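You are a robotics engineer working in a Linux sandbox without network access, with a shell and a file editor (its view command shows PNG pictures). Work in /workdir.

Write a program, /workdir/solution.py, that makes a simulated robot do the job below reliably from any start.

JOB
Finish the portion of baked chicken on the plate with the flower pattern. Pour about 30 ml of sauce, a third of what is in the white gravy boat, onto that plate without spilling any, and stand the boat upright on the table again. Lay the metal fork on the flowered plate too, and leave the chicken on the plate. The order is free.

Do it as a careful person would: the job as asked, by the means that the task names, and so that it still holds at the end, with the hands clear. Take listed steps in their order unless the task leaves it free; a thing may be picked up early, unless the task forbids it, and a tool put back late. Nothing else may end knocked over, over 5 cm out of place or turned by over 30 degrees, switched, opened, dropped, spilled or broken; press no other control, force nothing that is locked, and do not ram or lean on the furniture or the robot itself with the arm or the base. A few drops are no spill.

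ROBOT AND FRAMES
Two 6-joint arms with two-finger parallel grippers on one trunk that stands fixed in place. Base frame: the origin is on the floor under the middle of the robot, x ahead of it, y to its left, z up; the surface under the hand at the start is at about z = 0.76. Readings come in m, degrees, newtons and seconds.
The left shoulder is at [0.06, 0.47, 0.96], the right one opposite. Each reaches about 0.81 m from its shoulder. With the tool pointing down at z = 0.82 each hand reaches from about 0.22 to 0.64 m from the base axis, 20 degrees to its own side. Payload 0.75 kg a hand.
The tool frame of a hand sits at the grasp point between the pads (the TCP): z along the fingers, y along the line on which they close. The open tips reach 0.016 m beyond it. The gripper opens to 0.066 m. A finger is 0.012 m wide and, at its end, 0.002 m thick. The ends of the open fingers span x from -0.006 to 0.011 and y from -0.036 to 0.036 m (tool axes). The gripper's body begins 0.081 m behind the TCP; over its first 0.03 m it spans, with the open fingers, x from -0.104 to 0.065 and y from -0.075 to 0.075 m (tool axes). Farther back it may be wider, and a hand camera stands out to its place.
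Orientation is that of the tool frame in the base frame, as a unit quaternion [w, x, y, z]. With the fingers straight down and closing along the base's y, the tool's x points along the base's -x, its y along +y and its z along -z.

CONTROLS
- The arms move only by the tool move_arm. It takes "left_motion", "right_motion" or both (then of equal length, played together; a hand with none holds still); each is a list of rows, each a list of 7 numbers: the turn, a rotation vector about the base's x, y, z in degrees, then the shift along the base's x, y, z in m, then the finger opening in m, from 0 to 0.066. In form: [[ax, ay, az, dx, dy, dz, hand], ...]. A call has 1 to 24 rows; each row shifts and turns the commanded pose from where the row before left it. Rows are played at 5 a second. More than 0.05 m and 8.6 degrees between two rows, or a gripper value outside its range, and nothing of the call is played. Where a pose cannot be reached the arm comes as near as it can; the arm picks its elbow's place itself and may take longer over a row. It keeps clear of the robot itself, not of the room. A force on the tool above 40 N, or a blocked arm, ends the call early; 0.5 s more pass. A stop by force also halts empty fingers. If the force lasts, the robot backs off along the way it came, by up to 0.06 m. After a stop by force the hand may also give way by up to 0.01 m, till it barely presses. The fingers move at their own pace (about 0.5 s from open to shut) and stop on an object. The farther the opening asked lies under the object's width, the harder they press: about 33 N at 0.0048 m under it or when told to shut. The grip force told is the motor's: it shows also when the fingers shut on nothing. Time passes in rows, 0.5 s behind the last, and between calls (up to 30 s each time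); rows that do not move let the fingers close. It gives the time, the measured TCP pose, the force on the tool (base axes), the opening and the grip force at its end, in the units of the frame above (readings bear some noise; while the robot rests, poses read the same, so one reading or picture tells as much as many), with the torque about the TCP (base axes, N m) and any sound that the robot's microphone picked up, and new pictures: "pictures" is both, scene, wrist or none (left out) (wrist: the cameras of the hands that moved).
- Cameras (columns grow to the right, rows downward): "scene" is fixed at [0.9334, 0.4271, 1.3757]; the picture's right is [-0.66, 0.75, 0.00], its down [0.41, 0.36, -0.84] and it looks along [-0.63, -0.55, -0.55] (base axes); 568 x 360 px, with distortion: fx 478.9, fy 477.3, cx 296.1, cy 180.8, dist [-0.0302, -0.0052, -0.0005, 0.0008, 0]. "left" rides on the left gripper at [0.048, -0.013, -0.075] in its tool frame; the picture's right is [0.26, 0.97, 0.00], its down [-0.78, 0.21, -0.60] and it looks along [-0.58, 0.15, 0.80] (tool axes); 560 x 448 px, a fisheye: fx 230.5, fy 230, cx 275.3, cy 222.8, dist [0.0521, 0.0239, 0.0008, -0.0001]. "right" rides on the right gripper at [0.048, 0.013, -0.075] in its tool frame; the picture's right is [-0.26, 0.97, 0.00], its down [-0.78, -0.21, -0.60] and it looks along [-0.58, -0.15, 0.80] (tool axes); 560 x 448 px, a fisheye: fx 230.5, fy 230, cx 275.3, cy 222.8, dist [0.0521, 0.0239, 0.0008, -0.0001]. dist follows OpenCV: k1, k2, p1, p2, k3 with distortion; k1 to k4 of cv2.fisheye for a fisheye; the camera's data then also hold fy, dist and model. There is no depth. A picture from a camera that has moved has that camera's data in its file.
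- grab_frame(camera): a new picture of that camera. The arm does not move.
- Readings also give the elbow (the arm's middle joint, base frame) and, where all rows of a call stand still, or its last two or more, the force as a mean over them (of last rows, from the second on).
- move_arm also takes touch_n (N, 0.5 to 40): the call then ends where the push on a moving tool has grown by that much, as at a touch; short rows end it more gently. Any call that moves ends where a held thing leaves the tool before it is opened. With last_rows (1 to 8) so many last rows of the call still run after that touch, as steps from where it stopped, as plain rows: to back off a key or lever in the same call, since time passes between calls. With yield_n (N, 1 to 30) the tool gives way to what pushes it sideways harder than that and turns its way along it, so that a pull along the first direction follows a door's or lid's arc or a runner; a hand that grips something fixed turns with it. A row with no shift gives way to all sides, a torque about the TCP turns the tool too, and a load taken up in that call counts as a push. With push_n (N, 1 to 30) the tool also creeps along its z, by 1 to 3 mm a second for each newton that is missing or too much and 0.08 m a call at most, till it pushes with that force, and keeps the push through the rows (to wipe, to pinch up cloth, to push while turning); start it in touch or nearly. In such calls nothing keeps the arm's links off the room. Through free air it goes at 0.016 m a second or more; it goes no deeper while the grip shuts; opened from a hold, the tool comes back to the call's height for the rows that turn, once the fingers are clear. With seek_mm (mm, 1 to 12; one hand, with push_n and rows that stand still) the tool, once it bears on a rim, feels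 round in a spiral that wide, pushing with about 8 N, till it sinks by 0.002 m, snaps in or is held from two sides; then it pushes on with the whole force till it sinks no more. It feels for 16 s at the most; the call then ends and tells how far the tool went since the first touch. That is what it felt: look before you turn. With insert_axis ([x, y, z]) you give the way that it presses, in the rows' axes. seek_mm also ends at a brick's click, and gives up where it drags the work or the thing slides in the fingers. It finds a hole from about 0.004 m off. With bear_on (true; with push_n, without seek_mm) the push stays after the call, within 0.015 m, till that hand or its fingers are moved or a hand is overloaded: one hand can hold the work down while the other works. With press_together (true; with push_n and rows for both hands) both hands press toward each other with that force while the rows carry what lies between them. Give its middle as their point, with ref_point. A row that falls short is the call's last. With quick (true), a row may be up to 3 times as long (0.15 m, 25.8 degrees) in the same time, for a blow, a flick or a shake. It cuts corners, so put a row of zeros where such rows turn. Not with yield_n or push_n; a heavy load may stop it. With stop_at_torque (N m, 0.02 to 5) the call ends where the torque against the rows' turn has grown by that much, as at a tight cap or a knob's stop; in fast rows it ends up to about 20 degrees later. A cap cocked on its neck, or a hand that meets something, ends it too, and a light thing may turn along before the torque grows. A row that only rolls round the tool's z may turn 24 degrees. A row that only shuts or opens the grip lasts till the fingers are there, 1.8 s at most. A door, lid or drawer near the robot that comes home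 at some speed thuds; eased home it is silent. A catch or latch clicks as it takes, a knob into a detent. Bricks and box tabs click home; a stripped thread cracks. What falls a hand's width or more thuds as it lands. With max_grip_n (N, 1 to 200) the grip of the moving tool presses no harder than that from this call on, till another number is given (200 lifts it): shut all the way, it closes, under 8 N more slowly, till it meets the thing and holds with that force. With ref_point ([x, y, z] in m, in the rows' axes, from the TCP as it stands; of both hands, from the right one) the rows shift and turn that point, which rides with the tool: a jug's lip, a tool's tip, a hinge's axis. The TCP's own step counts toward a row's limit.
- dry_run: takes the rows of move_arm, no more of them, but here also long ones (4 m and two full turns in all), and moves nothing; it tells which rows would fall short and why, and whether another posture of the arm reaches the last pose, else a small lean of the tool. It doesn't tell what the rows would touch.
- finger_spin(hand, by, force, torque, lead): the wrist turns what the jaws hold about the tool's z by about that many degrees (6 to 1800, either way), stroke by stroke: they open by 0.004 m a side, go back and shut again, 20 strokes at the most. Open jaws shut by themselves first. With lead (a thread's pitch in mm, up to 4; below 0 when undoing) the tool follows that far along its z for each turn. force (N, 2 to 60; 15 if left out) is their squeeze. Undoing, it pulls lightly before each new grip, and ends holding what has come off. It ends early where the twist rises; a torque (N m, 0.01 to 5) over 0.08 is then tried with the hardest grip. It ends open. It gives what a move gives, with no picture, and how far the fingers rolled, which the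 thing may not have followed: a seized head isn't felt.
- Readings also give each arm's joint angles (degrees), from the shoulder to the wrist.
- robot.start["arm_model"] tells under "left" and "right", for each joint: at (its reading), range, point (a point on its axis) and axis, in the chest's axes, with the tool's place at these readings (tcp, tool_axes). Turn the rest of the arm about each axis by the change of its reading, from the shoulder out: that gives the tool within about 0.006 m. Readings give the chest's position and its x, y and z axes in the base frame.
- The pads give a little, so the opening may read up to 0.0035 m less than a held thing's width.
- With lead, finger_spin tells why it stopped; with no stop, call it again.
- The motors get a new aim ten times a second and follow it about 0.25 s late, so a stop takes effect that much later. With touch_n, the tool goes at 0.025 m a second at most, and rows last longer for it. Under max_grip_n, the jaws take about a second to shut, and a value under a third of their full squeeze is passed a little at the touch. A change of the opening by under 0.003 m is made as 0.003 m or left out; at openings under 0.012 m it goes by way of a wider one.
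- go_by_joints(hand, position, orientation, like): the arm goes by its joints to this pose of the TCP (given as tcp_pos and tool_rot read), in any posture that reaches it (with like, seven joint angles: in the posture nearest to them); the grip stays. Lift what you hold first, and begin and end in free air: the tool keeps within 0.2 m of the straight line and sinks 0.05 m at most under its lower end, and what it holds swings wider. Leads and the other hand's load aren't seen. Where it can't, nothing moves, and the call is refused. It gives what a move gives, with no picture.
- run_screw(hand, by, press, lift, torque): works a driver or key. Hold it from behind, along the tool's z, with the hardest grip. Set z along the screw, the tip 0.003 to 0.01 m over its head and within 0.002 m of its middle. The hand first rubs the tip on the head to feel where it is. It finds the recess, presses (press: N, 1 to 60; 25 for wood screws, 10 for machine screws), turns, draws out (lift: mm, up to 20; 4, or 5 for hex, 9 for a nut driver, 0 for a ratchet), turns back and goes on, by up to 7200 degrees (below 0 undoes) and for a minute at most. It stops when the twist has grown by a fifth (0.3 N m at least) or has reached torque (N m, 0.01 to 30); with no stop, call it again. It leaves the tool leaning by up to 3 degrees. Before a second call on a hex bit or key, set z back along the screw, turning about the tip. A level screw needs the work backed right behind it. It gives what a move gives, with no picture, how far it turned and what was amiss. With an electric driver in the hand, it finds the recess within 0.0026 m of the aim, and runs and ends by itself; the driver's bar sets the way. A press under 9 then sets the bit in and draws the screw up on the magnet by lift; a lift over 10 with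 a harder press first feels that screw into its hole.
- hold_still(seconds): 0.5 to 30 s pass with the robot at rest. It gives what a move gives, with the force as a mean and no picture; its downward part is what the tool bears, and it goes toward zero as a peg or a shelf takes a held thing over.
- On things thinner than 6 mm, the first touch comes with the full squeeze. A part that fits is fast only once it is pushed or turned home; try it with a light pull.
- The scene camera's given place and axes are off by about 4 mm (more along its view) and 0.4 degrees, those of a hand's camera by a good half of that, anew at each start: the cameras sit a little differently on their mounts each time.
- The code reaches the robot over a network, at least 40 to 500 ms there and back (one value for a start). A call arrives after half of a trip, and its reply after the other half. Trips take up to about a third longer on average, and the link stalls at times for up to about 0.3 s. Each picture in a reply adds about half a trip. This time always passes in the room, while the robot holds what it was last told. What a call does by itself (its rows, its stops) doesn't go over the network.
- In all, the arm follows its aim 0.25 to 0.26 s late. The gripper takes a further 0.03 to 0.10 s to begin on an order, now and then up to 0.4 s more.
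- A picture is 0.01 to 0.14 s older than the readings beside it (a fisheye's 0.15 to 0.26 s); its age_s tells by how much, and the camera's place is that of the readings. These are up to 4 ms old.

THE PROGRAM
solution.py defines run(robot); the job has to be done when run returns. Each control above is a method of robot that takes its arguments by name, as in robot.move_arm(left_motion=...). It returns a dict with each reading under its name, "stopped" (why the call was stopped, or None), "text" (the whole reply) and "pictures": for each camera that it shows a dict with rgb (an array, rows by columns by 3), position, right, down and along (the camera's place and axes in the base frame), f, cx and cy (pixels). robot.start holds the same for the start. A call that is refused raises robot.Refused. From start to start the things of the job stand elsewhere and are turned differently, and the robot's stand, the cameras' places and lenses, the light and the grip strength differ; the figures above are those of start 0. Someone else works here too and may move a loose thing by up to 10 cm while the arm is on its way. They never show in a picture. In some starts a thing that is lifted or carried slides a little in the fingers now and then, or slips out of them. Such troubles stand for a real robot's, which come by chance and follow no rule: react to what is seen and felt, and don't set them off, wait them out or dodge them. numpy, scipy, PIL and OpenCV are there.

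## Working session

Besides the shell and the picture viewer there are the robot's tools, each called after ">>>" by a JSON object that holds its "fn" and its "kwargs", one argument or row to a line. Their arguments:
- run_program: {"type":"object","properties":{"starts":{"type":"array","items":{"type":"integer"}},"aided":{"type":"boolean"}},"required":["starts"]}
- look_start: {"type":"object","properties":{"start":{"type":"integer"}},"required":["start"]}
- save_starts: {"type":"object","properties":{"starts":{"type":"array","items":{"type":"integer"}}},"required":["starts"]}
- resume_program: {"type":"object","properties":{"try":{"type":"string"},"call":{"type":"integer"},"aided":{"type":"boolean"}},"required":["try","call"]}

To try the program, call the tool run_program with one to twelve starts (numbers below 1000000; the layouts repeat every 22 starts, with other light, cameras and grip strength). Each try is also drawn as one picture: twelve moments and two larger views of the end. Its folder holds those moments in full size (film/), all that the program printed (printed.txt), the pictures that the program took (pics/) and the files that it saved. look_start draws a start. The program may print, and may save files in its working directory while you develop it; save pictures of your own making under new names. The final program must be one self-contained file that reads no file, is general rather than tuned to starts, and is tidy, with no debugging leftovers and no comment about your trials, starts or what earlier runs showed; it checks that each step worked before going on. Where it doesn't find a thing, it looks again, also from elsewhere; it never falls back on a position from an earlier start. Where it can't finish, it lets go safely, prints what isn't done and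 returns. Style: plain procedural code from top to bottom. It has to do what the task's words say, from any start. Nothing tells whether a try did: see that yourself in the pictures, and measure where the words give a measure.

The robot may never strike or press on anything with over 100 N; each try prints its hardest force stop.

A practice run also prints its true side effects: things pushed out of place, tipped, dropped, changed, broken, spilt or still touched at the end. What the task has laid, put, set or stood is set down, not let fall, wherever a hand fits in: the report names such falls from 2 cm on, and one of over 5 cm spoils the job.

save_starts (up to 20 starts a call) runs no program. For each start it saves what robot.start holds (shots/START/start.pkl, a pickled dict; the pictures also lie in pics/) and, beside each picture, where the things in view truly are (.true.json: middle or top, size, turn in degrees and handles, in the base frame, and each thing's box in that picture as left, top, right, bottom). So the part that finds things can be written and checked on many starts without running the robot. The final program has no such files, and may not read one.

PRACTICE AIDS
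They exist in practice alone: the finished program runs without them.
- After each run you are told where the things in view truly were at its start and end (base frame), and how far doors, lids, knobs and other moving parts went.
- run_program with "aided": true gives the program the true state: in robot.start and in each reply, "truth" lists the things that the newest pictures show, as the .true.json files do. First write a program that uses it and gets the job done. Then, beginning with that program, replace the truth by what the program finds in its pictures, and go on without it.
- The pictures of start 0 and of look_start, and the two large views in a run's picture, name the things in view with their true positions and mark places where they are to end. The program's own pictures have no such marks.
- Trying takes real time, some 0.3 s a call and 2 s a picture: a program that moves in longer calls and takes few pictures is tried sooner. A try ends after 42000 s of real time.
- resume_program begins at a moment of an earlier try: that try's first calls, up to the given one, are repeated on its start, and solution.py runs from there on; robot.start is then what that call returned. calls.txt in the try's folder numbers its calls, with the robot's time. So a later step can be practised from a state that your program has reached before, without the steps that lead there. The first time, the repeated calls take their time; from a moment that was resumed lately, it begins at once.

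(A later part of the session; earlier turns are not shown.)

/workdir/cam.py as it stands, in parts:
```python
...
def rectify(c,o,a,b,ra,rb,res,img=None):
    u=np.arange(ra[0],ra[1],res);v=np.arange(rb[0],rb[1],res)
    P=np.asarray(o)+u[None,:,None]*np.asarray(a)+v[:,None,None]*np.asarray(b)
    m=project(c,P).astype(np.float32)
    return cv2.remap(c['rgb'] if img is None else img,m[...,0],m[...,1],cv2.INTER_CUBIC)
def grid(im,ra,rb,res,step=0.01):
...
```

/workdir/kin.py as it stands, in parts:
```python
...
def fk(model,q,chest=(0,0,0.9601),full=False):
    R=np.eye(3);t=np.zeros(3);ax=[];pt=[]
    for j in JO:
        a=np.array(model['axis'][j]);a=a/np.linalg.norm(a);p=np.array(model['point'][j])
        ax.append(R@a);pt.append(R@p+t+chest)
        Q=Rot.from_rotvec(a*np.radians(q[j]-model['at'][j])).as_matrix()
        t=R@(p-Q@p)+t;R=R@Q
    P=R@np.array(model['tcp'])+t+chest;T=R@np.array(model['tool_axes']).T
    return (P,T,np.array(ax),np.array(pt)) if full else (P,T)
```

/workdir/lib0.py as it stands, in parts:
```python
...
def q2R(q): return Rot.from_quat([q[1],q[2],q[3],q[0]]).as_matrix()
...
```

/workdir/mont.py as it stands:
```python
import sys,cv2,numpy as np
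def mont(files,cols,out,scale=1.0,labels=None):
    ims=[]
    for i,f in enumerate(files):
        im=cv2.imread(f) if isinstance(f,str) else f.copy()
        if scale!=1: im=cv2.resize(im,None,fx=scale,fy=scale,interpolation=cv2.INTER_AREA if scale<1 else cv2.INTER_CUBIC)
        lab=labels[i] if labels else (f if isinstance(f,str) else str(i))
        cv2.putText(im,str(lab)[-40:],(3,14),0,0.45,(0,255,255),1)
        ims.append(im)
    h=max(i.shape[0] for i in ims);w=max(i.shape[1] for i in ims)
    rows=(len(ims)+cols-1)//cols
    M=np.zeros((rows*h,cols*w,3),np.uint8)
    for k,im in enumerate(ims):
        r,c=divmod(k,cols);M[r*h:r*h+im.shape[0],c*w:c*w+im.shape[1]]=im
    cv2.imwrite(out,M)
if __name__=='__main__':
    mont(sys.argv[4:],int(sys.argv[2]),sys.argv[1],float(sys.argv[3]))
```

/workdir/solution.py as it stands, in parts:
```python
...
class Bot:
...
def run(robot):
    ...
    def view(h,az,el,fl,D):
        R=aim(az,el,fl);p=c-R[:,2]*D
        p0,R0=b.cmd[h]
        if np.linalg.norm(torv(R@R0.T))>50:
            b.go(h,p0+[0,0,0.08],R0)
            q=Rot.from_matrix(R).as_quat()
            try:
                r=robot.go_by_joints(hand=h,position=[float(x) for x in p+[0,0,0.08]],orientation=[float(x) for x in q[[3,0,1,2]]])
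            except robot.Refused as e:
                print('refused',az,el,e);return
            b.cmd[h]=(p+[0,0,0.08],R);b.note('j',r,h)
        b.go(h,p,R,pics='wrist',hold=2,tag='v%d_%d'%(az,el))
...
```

View /workdir/v/a.png

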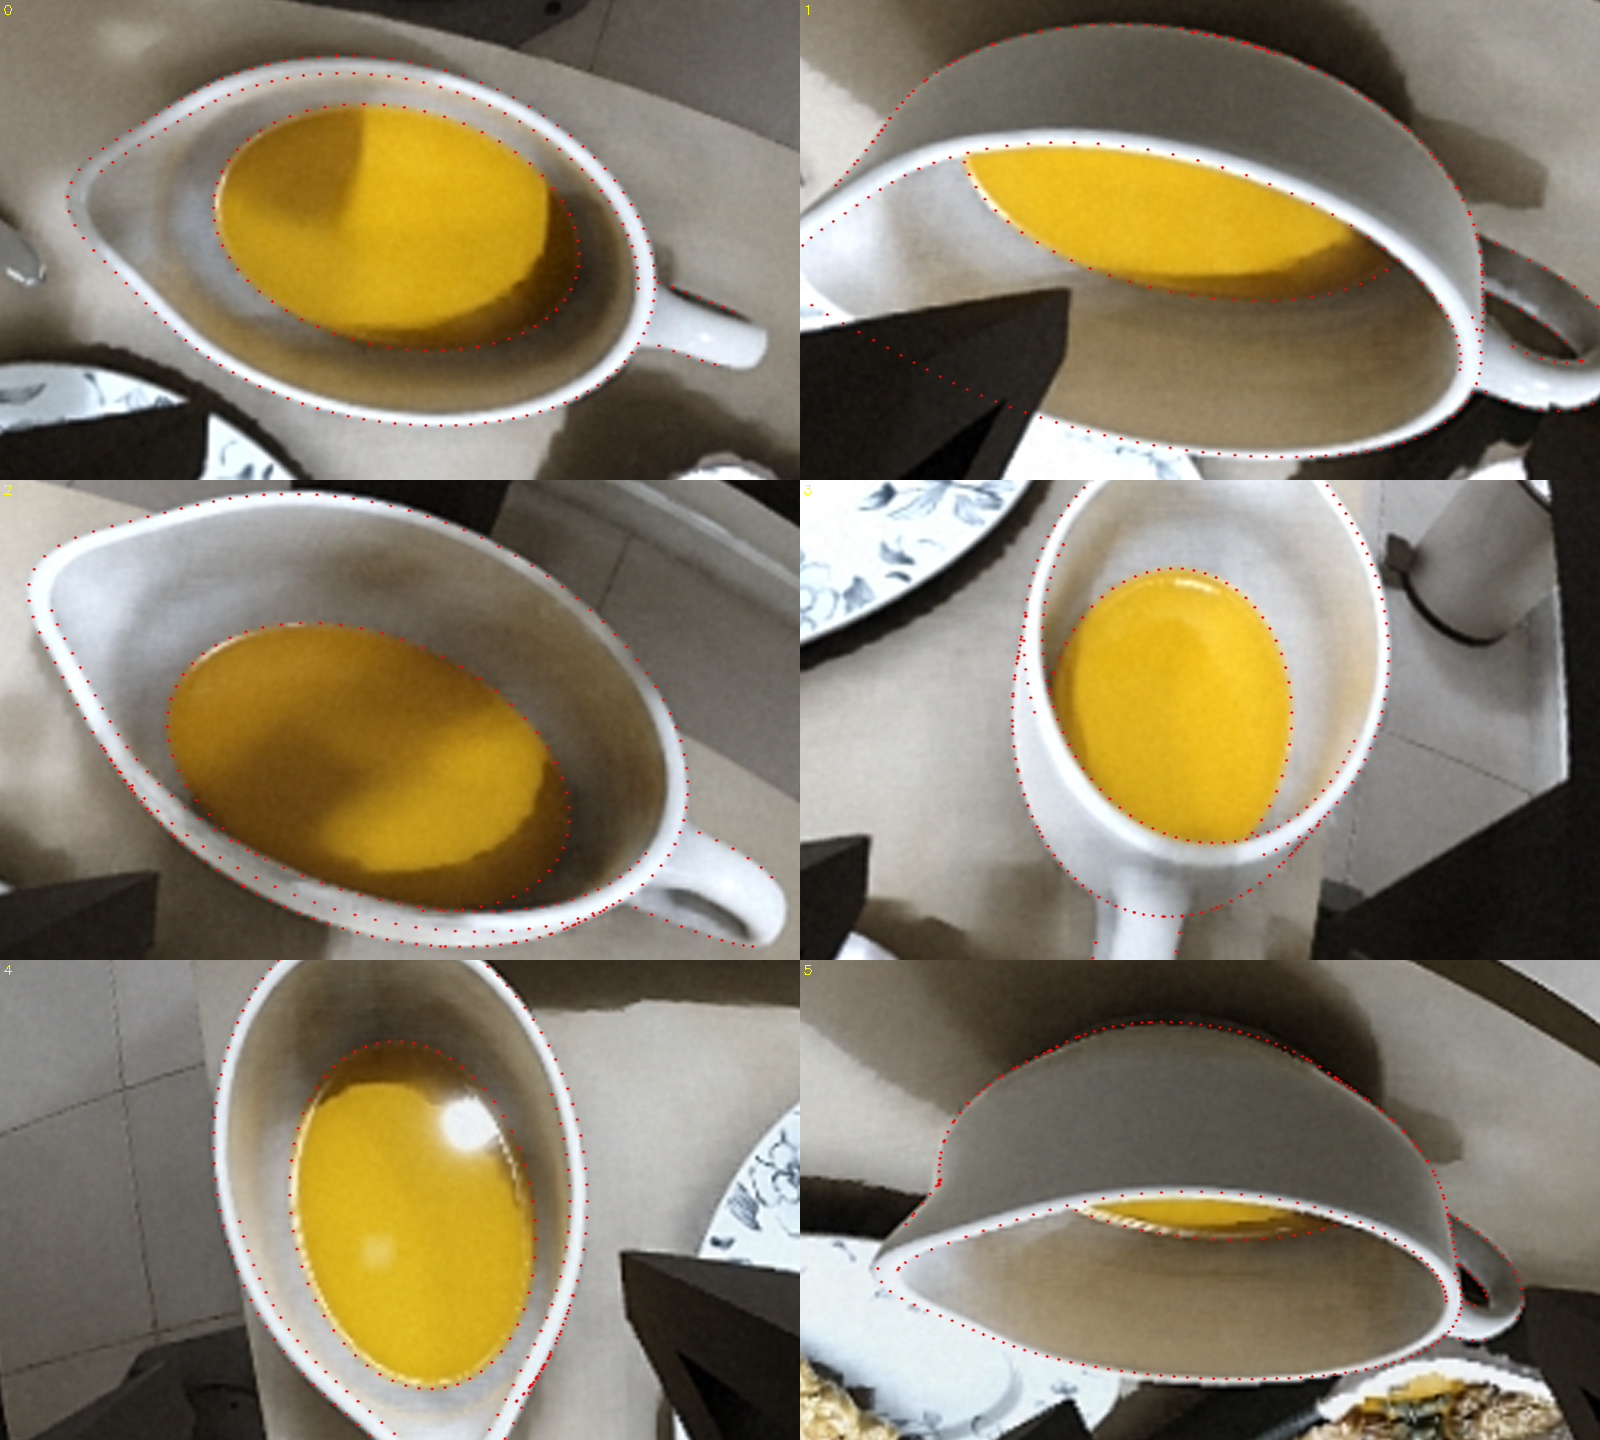

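```bash
cd /workdir
python3 - <<'E'
import pickle,json,numpy as np
from cam import *
from mont import mont
A={}
ims=[];lab=[];ims2=[]
for s in range(40):
    st=pickle.load(open(f'shots/{s}/start.pkl','rb'));T=[]
    for c in ['scene','left','right']: T+=json.load(open(f'shots/{s}/pics/000_{c}.true.json'))['things']
    o=np.array([t for t in T if t['name']=='flowered plate'][0]['centre'])*[1,1,0]
    for t in T:
        if 'centre' in t: A.setdefault(t['name'],{}).setdefault(tuple(((np.array(t['centre'])-o)*50).round().astype(int)),((np.array(t['centre'])-o).round(3).tolist(),t.get('size'),t.get('yaw')))
    f=[t for t in T if t['name']=='dinner fork'][0];a=np.radians(f['yaw']);u=np.array([np.cos(a),np.sin(a),0]);v=np.array([u[1],-u[0],0])
    if s<24:
        ims.append(rectify(st['pictures']['right'],f['centre'],u,v,(-0.14,0.14),(-0.05,0.05),0.001)[...,::-1]);lab.append(s)
        ims.append(rectify(st['pictures']['scene'],f['centre'],u,v,(-0.14,0.14),(-0.05,0.05),0.001)[...,::-1]);lab.append('')
for k,v in A.items():
    if k not in('dinner fork',) and 'spinach' not in k and 'curd' not in k: print(k,list(v.values())[:4])
mont(ims,6,'v/a.png',labels=lab)
E
```

```text
gravy boat [([-0.2, 0.115, 0.797], [0.2, 0.093, 0.075], 90.0), ([-0.227, 0.113, 0.797], [0.2, 0.093, 0.075], -89.0), ([-0.196, 0.003, 0.797], [0.2, 0.093, 0.075], -91.0)]
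flowered plate [([0.0, 0.0, 0.771], [0.268, 0.268, 0.023], 90.0)]
pepper mill [([-0.13, -0.245, 0.85], [0.056, 0.056, 0.18], 90.0), ([-0.13, -0.245, 0.85], [0.056, 0.056, 0.18], 90.0)]
salt shaker [([-0.22, -0.25, 0.804], [0.042, 0.042, 0.088], 90.0)]
tumbler [([0.0, -0.27, 0.806], [0.08, 0.078, 0.092], 90.0), ([0.115, -0.26, 0.806], [0.08, 0.078, 0.092], 90.0)]
baked chicken thigh [([0.049, -0.027, 0.789], None, None), ([0.042, 0.271, 0.776], None, None), ([-0.04, 0.395, 0.776], None, None)]
dinner plate [([-0.11, -0.45, 0.779], [0.25, 0.246, 0.025], 90.0), ([-0.11, -0.45, 0.779], [0.25, 0.246, 0.025], 90.0)]
foil-lined baking pan [([0.058, 0.301, 0.788], [0.406, 0.26, 0.056], -10.0)]
spoon [([0.22, -0.32, 0.769], [0.189, 0.039, 0.018], 178.0)]
```

View /workdir/v/a.png

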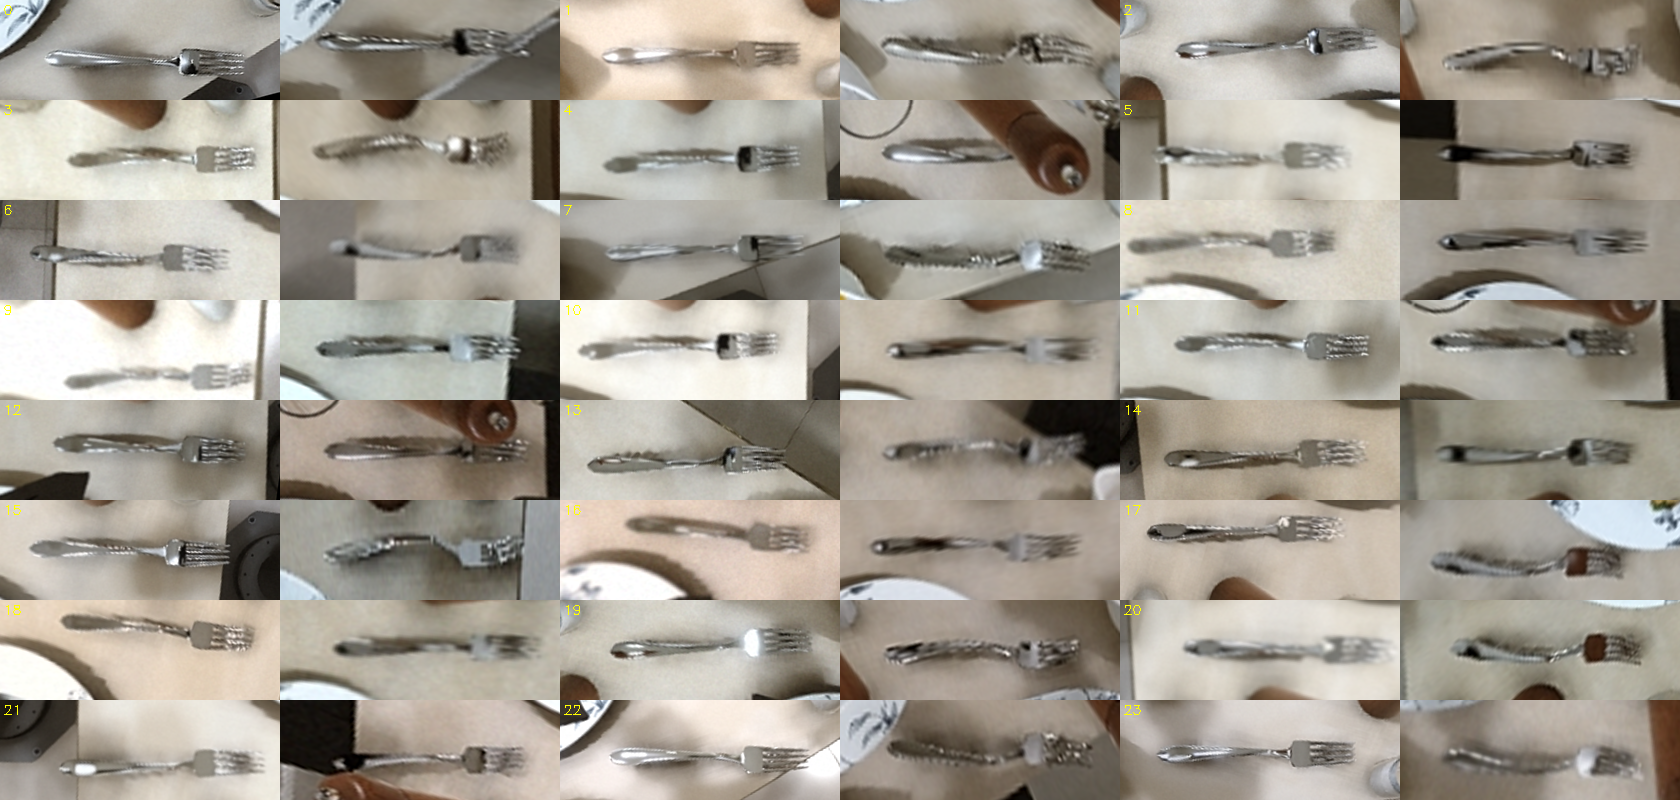

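```bash
cd /workdir
python3 - <<'E'
import pickle,json,numpy as np
from cam import *
from lib0 import *
from mont import mont
ims=[];lab=[]
def add(r,c,h,front,name):
    p=np.array(r[h+'_tcp_pos']);R=q2R(r[h+'_tool_rot']);ra,rb,res=(-0.13,0.13),(-0.22,0.03),0.0006
    img=(255*(c['rgb']/255.)**0.5).astype(np.uint8)
    ims.append(grid(rectify(c,p,R[:,1] if front else R[:,0],R[:,2],ra,rb,res,img),ra,rb,res)[...,::-1]);lab.append(name)
for s,h,f in [(8,'right',1),(2,'left',1),(5,'left',1),(3,'right',0),(15,'right',0)]:
    st=pickle.load(open(f'shots/{s}/start.pkl','rb'));add(st,st['pictures']['scene'],h,f,s)
L=pickle.load(open('runs/004_start0/log.pkl','rb'))
add(L[17][1],L[17][1]['pictures']['scene'],'left',0,'pour')
for i in (7,9): print(L[i][1]['left_joint angles'])
L=pickle.load(open('runs/003_start0/log.pkl','rb'))
add(L[7][1],L[7][1]['pictures']['scene'],'left',0,'7')
add(L[7][1],L[7][1]['pictures']['scene'],'left',1,'7')
mont(ims,4,'v/a.png',labels=lab)
E
```

```text
[32.0, 7.1, 0.0, 122.9, 44.0, 41.8, 91.4]
[37.5, 12.0, 0.0, 108.7, 6.6, 42.7, 158.9]
```

View /workdir/v/a.png

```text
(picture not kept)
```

```bash
cd /workdir
mkdir -p src; cat > src/10_head.py <<'E'
"""Pour a third of the gravy boat's sauce onto the flowered plate and lay the fork on it.

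Lengths are in metres and angles in radians unless a name says otherwise. A pose is a 4 x 4 matrix.
"""
from types import SimpleNamespace

import cv2
import numpy as np
from scipy.interpolate import CubicSpline
from scipy.ndimage import map_coordinates
from scipy.optimize import brentq, least_squares
from scipy.signal import fftconvolve
from scipy.spatial.transform import Rotation

DEG = np.pi / 180
UP = np.array([0.0, 0.0, 1.0])
HANDS = ("left", "right")
TABLE = 0.76


class Trouble(Exception):
    """A step could not be done."""


# ---------------------------------------------------------------- geometry

def unit(v):
    return v / np.linalg.norm(v, axis=-1, keepdims=True)


def turn(rotation_vector):
    return Rotation.from_rotvec(rotation_vector).as_matrix()


def turn_between(start, end):
    """Rotation vector that takes one pose's axes to the other's."""
    return Rotation.from_matrix(end[:3, :3] @ start[:3, :3].T).as_rotvec()


def make_pose(position=(0, 0, 0), axes=np.eye(3)):
    pose = np.eye(4)
    pose[:3, :3], pose[:3, 3] = axes, position
    return pose


def level_pose(xy, z, heading):
    return make_pose([xy[0], xy[1], z], turn(UP * heading))


def nudge(change):
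    """Pose of a small turn (first three numbers) and shift (last three)."""
    return make_pose(change[3:], turn(change[:3]))


def shifted(pose, shift):
    return make_pose(shift) @ pose


def place(pose, points):
    return np.asarray(points) @ pose[:3, :3].T + pose[:3, 3]


def bearing(v):
    return np.arctan2(v[1], v[0])


def toward(angle):
    return np.stack([np.cos(angle), np.sin(angle), np.zeros_like(angle)], -1)


def wrap(angle):
    return (angle + np.pi) % (2 * np.pi) - np.pi


E
cat > src/30_cam.py <<'E'
# ---------------------------------------------------------------- pictures

def project(view, points):
    """Pixels at which a view shows points of the base frame."""
    x, y, z = np.moveaxis((np.asarray(points) - view.pose[:3, 3]) @ view.pose[:3, :3], -1, 0)
    k = view.lens["dist"]
    if view.lens["model"] == "fisheye":
        radius = np.hypot(x, y) + 1e-12
        angle = np.minimum(np.arctan2(radius, z), 1.6)
        scale = angle * np.polyval([k[3], k[2], k[1], k[0], 1], angle ** 2) / radius
        u, v = x * scale, y * scale
    else:
        x, y = x / np.maximum(z, 1e-3), y / np.maximum(z, 1e-3)
        r2 = np.minimum(x * x + y * y, 1.5)
        scale = np.polyval([k[4], k[1], k[0], 1], r2)
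        u = x * scale + 2 * k[2] * x * y + k[3] * (r2 + 2 * x * x)
        v = y * scale + 2 * k[3] * x * y + k[2] * (r2 + 2 * y * y)
    return np.stack([view.lens["f"] * u + view.lens["cx"], view.lens["fy"] * v + view.lens["cy"]], -1)


def sample(image, pixels):
    return map_coordinates(image, [pixels[..., 1], pixels[..., 0]], order=1)


def make_view(picture):
    """A picture with its camera's pose, its brightness and warmth, and where the robot does not hide it."""
    axes = Rotation.from_matrix(np.column_stack([picture[k] for k in ("right", "down", "along")]))
    rgb = np.asarray(picture["rgb"], np.float32)
    logs = np.log(rgb + 12)
    dark = (cv2.GaussianBlur(rgb.max(2), (0, 0), 1) < 45).astype(np.uint8)
    dark = cv2.morphologyEx(dark, cv2.MORPH_OPEN, np.ones((9, 9), np.uint8))
    hidden = cv2.dilate(dark, np.ones((7, 7), np.uint8), borderValue=1)
    return SimpleNamespace(lens=picture, pose=make_pose(picture["position"], axes.as_matrix()), rgb=rgb,
                           light=logs.mean(2), warmth=logs[..., 0] - logs[..., 2],
                           clear=1 - hidden.astype(np.float32))


def top_view(view, z, middle, reach, step):
    """The view resampled onto a level square at height z; rows run along x and columns along y."""
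    ticks = np.arange(-reach, reach + step / 2, step)
    points = np.stack(np.meshgrid(middle[0] + ticks, middle[1] + ticks, [z], indexing="ij"), -1)[:, :, 0]
    pixels = project(view, points).astype(np.float32)
    light, warmth, clear = (cv2.remap(image, pixels, None, cv2.INTER_LINEAR)
                            for image in (view.light, view.warmth, view.clear))
    return SimpleNamespace(points=points, pixels=pixels, step=step, light=light, warmth=warmth, clear=clear > 0.9)


def edge_field(top, faint=0.02):
    """Edges of a top view as complex numbers: twice the normal's angle, and a strength up to 1."""
    slopes = []
    for image in (top.light, 1.5 * top.warmth):
        image = cv2.GaussianBlur(image, (0, 0), 0.7)
        slopes.append(np.gradient(image, axis=0) + 1j * np.gradient(image, axis=1))
    return sum(s * s for s in slopes) / (sum(np.abs(s) ** 2 for s in slopes) + faint ** 2) * top.clear


def spread(top, image, points, weights):
    """For each cell of a top view, the weighted sum of an image over points laid out around that cell."""
    cells = np.rint(points[:, :2] / top.step).astype(int)
    half = np.abs(cells).max()
    kernel = np.zeros((2 * half + 1, 2 * half + 1), np.result_type(weights, np.float32))
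    np.add.at(kernel, (half - cells[:, 0], half - cells[:, 1]), weights)
    return fftconvolve(image, kernel, "same").real


def match_outline(top, edges, points, normals):
    """For each cell, the share of an outline that lies on edges of the right direction."""
    return spread(top, edges, points, (normals[:, 0] - 1j * normals[:, 1]) ** 2 / len(points))


def best_cell(score):
    return np.unravel_index(np.argmax(score), score.shape)


E
cat > src/40_plate.py <<'E'
# ---------------------------------------------------------------- the plate

PLATE_RADIUS, PLATE_HEIGHT = 0.134, 0.0215
AROUND = toward(np.linspace(-np.pi, np.pi, 120, endpoint=False))


def search_plate(view, middle, reach):
    """Middle of a plate-sized circle with a pale, patterned border, and how well it matches."""
    top = top_view(view, TABLE + PLATE_HEIGHT, middle, reach + PLATE_RADIUS, 0.0025)
    edges = edge_field(top)
    rim = np.max([match_outline(top, edges, AROUND * PLATE_RADIUS * size, AROUND)
                  for size in (0.94, 0.97, 1.0, 1.03, 1.06)], axis=0)
    ground = cv2.morphologyEx(top.light, cv2.MORPH_CLOSE, np.ones((5, 5), np.uint8))
    pale = (ground > np.percentile(top.light[top.clear], 50)) & (top.warmth < np.median(top.warmth[top.clear]))
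    marks = np.minimum((ground - top.light) / 0.08, 1) * pale * top.clear
    border = np.concatenate([AROUND * radius for radius in np.linspace(0.098, 0.122, 8)])
    even = np.full(len(border), 1 / len(border))
    score = rim * np.minimum(spread(top, marks, border, even) / 0.2, 1) * spread(top, pale * 1.0, border, even)
    cell = best_cell(score)
    return top.points[cell], score[cell], (top, score, rim, marks)


E
cat > dev.py <<'E'
import pickle,json,glob,numpy as np,cv2,time
from mont import mont
def load(parts='*'):
    g={}
    exec(compile(''.join(open(f).read() for f in sorted(glob.glob('/workdir/src/%s.py'%parts))),'sol','exec'),g)
    return g
def shot(s):
    st=pickle.load(open(f'/workdir/shots/{s}/start.pkl','rb'));T={}
    for c in ['scene','left','right']:
        for t in json.load(open(f'/workdir/shots/{s}/pics/000_{c}.true.json'))['things']: T.setdefault(t['name'],t)
    return st,T
def gray(a,lo=None,hi=None):
    lo=a.min() if lo is None else lo;hi=a.max() if hi is None else hi
    return cv2.cvtColor((np.clip((a-lo)/(hi-lo+1e-9),0,1)*255).astype(np.uint8),cv2.COLOR_GRAY2BGR)
E
cat > t1.py <<'E'
from dev import *
globals().update(load())
for s in range(40):
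    st,T=shot(s);v=make_view(st['pictures']['scene']);t=time.time()
    p,sc,(top,score,rim,marks)=search_plate(v,[0.55,0],0.5)
    far=np.linalg.norm(top.points-p,axis=-1)>0.06
    print(s,((p-T['flowered plate']['centre'])[:2]*1000).round(),'%.2f second %.2f'%(sc,score[far].max()),round(time.time()-t,2),end=' | ' if s%2==0 else '\n')
E
python3 t1.py
```

```text
0 [ 3. -9.] 0.77 second 0.32 0.17 | 1 [-2. -7.] 0.73 second 0.25 0.11
2 [6. 1.] 0.80 second 0.26 0.1 | 3 [18. -2.] 0.51 second 0.15 0.1
4 [-4.  6.] 0.74 second 0.19 0.11 | 5 [-7. -2.] 0.75 second 0.27 0.1
6 [ 1. -2.] 0.50 second 0.19 0.1 | 7 [-7. -2.] 0.75 second 0.27 0.1
8 [-4. -9.] 0.79 second 0.23 0.1 | 9 [ 1. -2.] 0.75 second 0.25 0.11
10 [-9.  1.] 0.73 second 0.26 0.09 | 11 [ 6. -7.] 0.77 second 0.26 0.11
12 [-7.  3.] 0.77 second 0.25 0.1 | 13 [-4.  1.] 0.79 second 0.29 0.1
14 [-12.  -2.] 0.78 second 0.31 0.1 | 15 [ 1. -2.] 0.69 second 0.17 0.09
16 [ 3. -4.] 0.78 second 0.25 0.1 | 17 [-12. -14.] 0.75 second 0.25 0.09
18 [-17.  -4.] 0.78 second 0.26 0.09 | 19 [1. 1.] 0.79 second 0.34 0.09
20 [ 3. -4.] 0.78 second 0.35 0.09 | 21 [ 3. -7.] 0.74 second 0.23 0.09
22 [-7. -2.] 0.75 second 0.34 0.11 | 23 [-9.  1.] 0.74 second 0.34 0.1
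24 [13. -2.] 0.79 second 0.17 0.1 | 25 [-4. -4.] 0.76 second 0.19 0.1
26 [-2. -4.] 0.74 second 0.15 0.09 | 27 [ 3. -4.] 0.76 second 0.18 0.09
28 [-2.  1.] 0.80 second 0.22 0.09 | 29 [-9. -4.] 0.76 second 0.30 0.09
30 [ 1. -2.] 0.80 second 0.28 0.09 | 31 [-9.  3.] 0.74 second 0.26 0.09
32 [-9. 11.] 0.75 second 0.22 0.09 | 33 [-4.  3.] 0.79 second 0.25 0.09
34 [-2.  1.] 0.78 second 0.33 0.1 | 35 [-4. -4.] 0.77 second 0.21 0.09
36 [ 3. -2.] 0.76 second 0.46 0.09 | 37 [11.  6.] 0.79 second 0.36 0.1
38 [-2. -4.] 0.76 second 0.31 0.09 | 39 [ 8. -2.] 0.77 second 0.37 0.1
```

```bash
cd /workdir; cat > src/20_arm.py <<'E'
# ---------------------------------------------------------------- the arms

CLEAR_HEIGHT = TABLE + 0.23
OPEN = 0.066


def make_arm(robot, hand):
    """An arm's model and state. Its joints truly stand at their readings plus `offsets`."""
    model = robot.start["arm_model"][hand]
    used = [j for j, (low, high) in enumerate(model["range"]) if high > low]
    chest = make_pose(robot.start["chest position"], np.transpose(robot.start["chest axes"]))
    arm = SimpleNamespace(
        robot=robot, hand=hand, used=used, reply=robot.start, gap=OPEN,
        axes=unit(np.array(model["axis"])[used]) @ chest[:3, :3].T, pivots=place(chest, model["point"])[used],
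        home=np.radians(model["at"])[used], limits=np.radians(model["range"])[used],
        home_pose=chest @ make_pose(model["tcp"], turn(Rotation.from_matrix(model["tool_axes"]).inv().as_rotvec())),
        offsets=np.zeros(6), mount=np.zeros(6), calibrated=False)
    arm.shoulder = arm.pivots[1]
    restart(arm)
    return arm


def chain(arm, joints):
    """Tool pose, joint axes and joint pivots at these joint angles."""
    axes, pivots, total = [], [], np.eye(4)
    for rotation, axis, pivot in zip(turn(arm.axes * (joints - arm.home)[:, None]), arm.axes, arm.pivots):
        axes.append(total[:3, :3] @ axis)
        pivots.append(place(total, pivot))
        total = total @ make_pose(pivot - rotation @ pivot, rotation)
    return total @ arm.home_pose, np.array(axes), np.array(pivots)


def solve_joints(arm, pose, joints):
    """Joint angles near the given ones that reach a pose, or None."""
    for _ in range(40):
        now, axes, pivots = chain(arm, joints)
        error = np.r_[0.3 * turn_between(now, pose), pose[:3, 3] - now[:3, 3]]
        if np.linalg.norm(error) < 1e-4:
            return wrap(joints)
        slopes = np.hstack([0.3 * axes, np.cross(axes, now[:3, 3] - pivots)])
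        step = np.linalg.solve(slopes @ slopes.T + 1e-5 * np.eye(6), slopes @ error)
        joints = joints + step * min(1, 0.5 / np.abs(step).max())
    return None


def joint_room(arm, joints):
    """How far a posture is from the joints' ends and from a straight wrist; negative if there is none."""
    if joints is None:
        return -1.0
    read = joints - arm.offsets
    return min(np.min(read - arm.limits[:, 0]), np.min(arm.limits[:, 1] - read), read[4] - 10 * DEG)


def read_joints(arm, reply):
    return np.radians(reply[arm.hand + "_joint angles"])[arm.used]


def read_pose(arm):
    w, x, y, z = arm.reply[arm.hand + "_tool_rot"]
    return make_pose(arm.reply[arm.hand + "_tcp_pos"], Rotation.from_quat([x, y, z, w]).as_matrix())


def correction(arm, joints, offsets):
    """The motion that takes what is read at these joint readings to where it truly is."""
    return chain(arm, joints + offsets)[0] @ np.linalg.inv(chain(arm, joints)[0])


def hand_pose(arm):
    return correction(arm, read_joints(arm, arm.reply), arm.offsets) @ read_pose(arm)


def restart(arm):
    """Let the next motion begin from where the hand has got to."""
    arm.aim, arm.goal, arm.lead = read_pose(arm), hand_pose(arm), np.zeros(6)
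    arm.joints = read_joints(arm, arm.reply) + arm.offsets


def play(arm, postures, gap=None, rest=1, **options):
    """Play one row for each posture, then `rest` still rows. Tells why the robot stopped early, if it did.

    The soft joints trail their command, so each commanded pose is put ahead by `arm.lead`.
    """
    arm.gap = arm.gap if gap is None else gap
    rows = []
    for joints in postures:
        aim = chain(arm, joints - arm.offsets)[0]
        aim = make_pose(aim[:3, 3] + arm.lead[3:], turn(arm.lead[:3]) @ aim[:3, :3])
        step = np.r_[turn_between(arm.aim, aim) / DEG, aim[:3, 3] - arm.aim[:3, 3]]
        parts = int(max(np.linalg.norm(step[:3]) / 8, np.linalg.norm(step[3:]) / 0.045)) + 1
        rows += [[*(step / parts).tolist(), arm.gap]] * parts
        arm.aim, arm.joints, arm.goal = aim, joints, chain(arm, joints)[0]
    rows += [[0.0] * 6 + [arm.gap]] * rest
    for first in range(0, len(rows), 24):
        arm.reply = arm.robot.move_arm(**{arm.hand + "_motion": rows[first:first + 24]}, pictures="none", **options)
        if arm.reply["stopped"]:
            restart(arm)
            return arm.reply["stopped"]
    return None


def eased(count):
    """Shares of a way that start and end gently."""
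    share = np.arange(1, count + 1) / count
    return share if count < 4 else (share + 3 * share ** 2 - 2 * share ** 3) / 2


def line_postures(arm, start, end, joints, speed=0.12, spin=30 * DEG, about=(0, 0, 0)):
    """Postures, five a second, that take the tool point `about` straight from one pose to another, or None."""
    rotation, first, last = turn_between(start, end), place(start, about), place(end, about)
    count = int(5 * max(np.linalg.norm(last - first) / speed, np.linalg.norm(rotation) / spin)) + 1
    postures = [joints]
    for share in eased(count):
        axes = turn(share * rotation) @ start[:3, :3]
        joints = solve_joints(arm, make_pose(first + share * (last - first) - axes @ about, axes), postures[-1])
        if joint_room(arm, joints) < 0 or np.abs(joints - postures[-1]).max() > 2:
            return None
        postures.append(joints)
    return postures[1:]


def move(arm, pose, gap=None, **pace):
    """Take the hand straight to a pose."""
    postures = line_postures(arm, arm.goal, pose, arm.joints, **pace)
    if postures is None:
        raise Trouble(f"the {arm.hand} arm cannot reach where it has to go")
    stopped = play(arm, postures, gap)
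    if stopped:
        raise Trouble(f"the {arm.hand} arm was stopped: {stopped}")


def settle(arm, within=0.002, tries=3):
    """Work off what the hand trails its goal by."""
    for _ in range(tries):
        now = hand_pose(arm)
        error = np.r_[turn_between(now, arm.goal), arm.goal[:3, 3] - now[:3, 3]]
        if max(0.12 * np.linalg.norm(error[:3]), np.linalg.norm(error[3:])) < within:
            return
        arm.lead = np.clip(arm.lead + error, -np.repeat([0.15, 0.035], 3), np.repeat([0.15, 0.035], 3))
        if play(arm, [arm.joints]):
            raise Trouble(f"the {arm.hand} arm met something")


def hand_balls(gap):
    """Balls that cover the hand, but for its finger ends: middles in the tool frame, and radii."""
    balls = [[x, y, -0.092, 0.017] for x in (-0.016, 0.016) for y in np.linspace(-0.062, 0.062, 5)]
    for side in (-1, 1):
        balls += [[0, side * (gap / 2 + 0.004), -0.015, 0.013], [0.003, side * (gap / 2 + 0.008), -0.05, 0.026]]
    balls += [[-0.08, 0, -0.108, 0.033], [-0.04, 0, -0.11, 0.025], [0.05, 0, -0.08, 0.02],
              [0, 0, -0.14, 0.04], [0, 0, -0.2, 0.045]]
    return np.array(balls)[:, :3], np.array(balls)[:, 3]


def lowest_point(pose):
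    middles, radii = hand_balls(OPEN)
    return min(np.min(place(pose, middles)[:, 2] - radii), pose[2, 3] - 0.03)


def raised(pose):
    """The pose lifted, if need be, till the hand is above everything on the table."""
    return shifted(pose, UP * max(0, CLEAR_HEIGHT - lowest_point(pose)))


def travel(arm, pose, gap=OPEN):
    """Take the empty hand to a pose above the things on the table, turning each joint evenly."""
    end = solve_joints(arm, pose, arm.joints)
    if joint_room(arm, end) < 0:
        end = solve_joints(arm, pose, arm.home)
    if joint_room(arm, end) < 0:
        raise Trouble(f"the {arm.hand} arm cannot reach where it has to go")
    start, floor = arm.joints, min(lowest_point(arm.goal), lowest_point(pose), CLEAR_HEIGHT)
    count = int(max(np.max(np.abs(end - start) / np.radians([3, 3, 4, 6, 5, 6])),
                    np.linalg.norm(pose[:3, 3] - arm.goal[:3, 3]) / 0.03)) + 1
    postures = []
    for share in eased(count):
        joints = start + share * (end - start)
        between = chain(arm, joints)[0]
        lifted = solve_joints(arm, shifted(between, UP * max(0, floor - lowest_point(between))), joints)
        postures.append(joints if lifted is None else lifted)
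    arm.lead = np.zeros(6)
    stopped = play(arm, postures, gap)
    if stopped:
        raise Trouble(f"the {arm.hand} arm was stopped: {stopped}")


def aimed_pose(target, azimuth, elevation, distance, roll=0.0):
    """A pose that points at a target from a direction; at no roll the hand's camera is on its upper side."""
    z = -(toward(azimuth) * np.cos(elevation) + UP * np.sin(elevation))
    y = toward(azimuth + np.pi / 2)
    return make_pose(target - distance * z, np.column_stack([np.cross(y, z), y, z]) @ turn(UP * roll))


def park(arm):
    """Take the empty hand up and out of the way, to its own side."""
    side = np.sign(arm.shoulder[1])
    spot = [arm.shoulder[0] + 0.29, arm.shoulder[1] - side * 0.09, CLEAR_HEIGHT + 0.08]
    travel(arm, aimed_pose(spot, 0, np.pi / 2, 0))


E
cat > t2.py <<'E'
from dev import *
from types import SimpleNamespace as NS
globals().update(load())
st,T=shot(0);rob=NS(start=st)
np.set_printoptions(precision=2,suppress=True,linewidth=160)
def views(arm,C,spec):
    out=[];a0=bearing(arm.shoulder-C)
    for da,el,roll in spec:
        for e in np.arange(el,29,-5):
            p=aimed_pose(C,a0+da*DEG,e*DEG,0.2,roll*DEG)
            p=aimed_pose(C,a0+da*DEG,e*DEG,0.2+max(0,CLEAR_HEIGHT-lowest_point(p))/np.sin(e*DEG),roll*DEG)
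            q=solve_joints(arm,p,arm.home)
            if joint_room(arm,q)>12*DEG: out.append((q,p,e));break
    return out
for hand,C in [('left',[0.54,0.05,0.78]),('left',[0.54,-0.05,0.78]),('right',[0.54,0.15,0.78]),('right',[0.54,0.05,0.78])]:
  arm=make_arm(rob,hand);C=np.array(C);v=make_view(st['pictures'][hand]);cam=np.linalg.inv(read_pose(arm))@v.pose;sg=1 if hand=='left' else -1
  for spec in [[(0,75,180),(-30,65,120),(30,65,-120)],[(0,75,180),(-35,65,90),(35,65,-90),(0,50,180)],[(35,60,-60),(0,75,-150),(0,50,150),(-35,60,60)],[(40,60,180),(0,75,90),(0,55,-90),(-40,60,180)],[(40,60,-130),(0,75,180),(-40,60,130),(0,55,50)]]:
    V=views(arm,C,spec);n=14+6*len(V)
    def pix(x):
        o=[]
        for i,(q,p,e) in enumerate(V):
            P=chain(arm,q+x[:6])[0]@nudge(x[6:12])@nudge(x[14+6*i:20+6*i])@cam
            o.append(project(NS(pose=P,lens=v.lens),C+[x[12],x[13],0]+AROUND*0.134))
        return np.array(o)
    p0=pix(np.zeros(n));t=unit(np.roll(p0,-1,1)-np.roll(p0,1,1));nn=np.stack([-t[...,1],t[...,0]],-1);ok=sample(v.clear,p0)>0.5
    J=np.array([(((pix(np.eye(n)[k]*1e-5)-p0)*nn).sum(-1)/1e-5)[ok] for k in range(n)]).T/1.2
    pr=np.r_[np.radians([1.5,1,1,3,3,3]),[0.004]*3,[0.0025]*3,[0.008]*2,np.tile([0.002]*3+[0.0007]*3,len(V))]
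    S=np.linalg.inv(J.T@J+np.diag(1/pr**2))
    W=aimed_pose(C+[-0.03,0.03*sg,0.16]+0.13*unit(arm.shoulder-C)*[1,1,0],bearing(arm.shoulder-C)+0.3,100*DEG,0);q=solve_joints(arm,W,arm.home)
    if q is None: W=aimed_pose([0.4,-0.12,0.78],0,90*DEG,0);q=solve_joints(arm,W,arm.home)
    def f(x): P=chain(arm,q+x[:6])[0];return np.r_[turn_between(W,P)/DEG,(P[:3,3]-[x[12],x[13],0])*1000]
    G=np.array([(f(np.eye(n)[k]*1e-5)-f(np.zeros(n)))/1e-5 for k in range(n)]).T
    print(hand,C[1],[int(e) for _,_,e in V],ok.mean().round(2),'off',np.sqrt(np.diag(S))[:6]/DEG,'work',np.sqrt(np.diag(G@S@G.T)))
E
time python3 t2.py
```

```text
left 0.05 [75, 65, 65] 0.77 off [0.66 0.45 0.7  0.34 0.54 0.98] work [0.41 0.37 1.14 2.02 2.03 1.8 ]
left 0.05 [75, 65, 65, 50] 0.79 off [0.65 0.37 0.44 0.21 0.35 0.57] work [0.26 0.24 0.84 1.77 1.78 1.64]
left 0.05 [60, 75, 50, 60] 0.8 off [0.65 0.36 0.45 0.19 0.29 0.53] work [0.25 0.18 0.82 1.64 1.69 1.42]
left 0.05 [60, 75, 55, 60] 0.79 off [0.65 0.38 0.57 0.13 0.31 0.56] work [0.2  0.16 0.84 1.62 1.71 1.18]
left 0.05 [60, 75, 60, 55] 0.78 off [0.65 0.41 0.65 0.14 0.37 0.56] work [0.2  0.19 0.85 1.75 1.75 1.17]
left -0.05 [70, 65, 65] 0.77 off [0.61 0.46 0.83 0.33 0.64 0.95] work [0.4  0.38 1.1  1.93 1.94 2.17]
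left -0.05 [70, 60, 60, 50] 0.79 off [0.6  0.31 0.38 0.2  0.33 0.51] work [0.25 0.23 0.78 1.69 1.66 1.81]
left -0.05 [60, 70, 50, 60] 0.8 off [0.6  0.31 0.4  0.19 0.28 0.52] work [0.25 0.18 0.78 1.6  1.59 1.66]
left -0.05 [60, 70, 55, 60] 0.79 off [0.6  0.32 0.49 0.14 0.29 0.56] work [0.21 0.17 0.8  1.58 1.63 1.39]
left -0.05 [60, 70, 60, 55] 0.78 off [0.6  0.4  0.72 0.16 0.45 0.57] work [0.22 0.2  0.82 1.81 1.7  1.29]
right 0.15 [60, 55, 55] 0.93 off [0.55 0.44 0.75 0.28 0.49 0.49] work [0.26 0.26 0.7  3.14 2.4  1.31]
right 0.15 [60, 50, 50, 50] 0.95 off [0.55 0.34 0.46 0.19 0.31 0.39] work [0.2  0.19 0.65 2.86 1.96 1.29]
right 0.15 [50, 60, 50, 50] 0.96 off [0.55 0.35 0.49 0.16 0.26 0.39] work [0.15 0.16 0.65 2.78 1.81 1.22]
right 0.15 [45, 60, 55, 45] 0.95 off [0.55 0.35 0.56 0.1  0.27 0.36] work [0.12 0.12 0.64 2.79 1.84 0.92]
right 0.15 [45, 60, 45, 55] 0.95 off [0.55 0.41 0.67 0.11 0.33 0.35] work [0.13 0.13 0.65 2.86 1.84 0.86]
right 0.05 [70, 65, 65] 0.91 off [0.61 0.45 0.83 0.32 0.61 0.78] work [0.33 0.37 0.97 1.89 1.91 2.1 ]
right 0.05 [70, 60, 60, 50] 0.93 off [0.6  0.31 0.36 0.19 0.3  0.47] work [0.22 0.23 0.75 1.66 1.65 1.77]
right 0.05 [60, 70, 50, 60] 0.94 off [0.6  0.31 0.39 0.17 0.26 0.48] work [0.18 0.23 0.75 1.58 1.56 1.62]
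right 0.05 [60, 70, 55, 60] 0.92 off [0.6  0.31 0.48 0.13 0.29 0.5 ] work [0.16 0.19 0.77 1.57 1.51 1.34]
right 0.05 [60, 70, 60, 55] 0.92 off [0.6  0.39 0.72 0.16 0.43 0.49] work [0.17 0.2  0.76 1.62 1.72 1.24]
real	0m1.696s
user	0m2.731s
sys	0m0.071s
```

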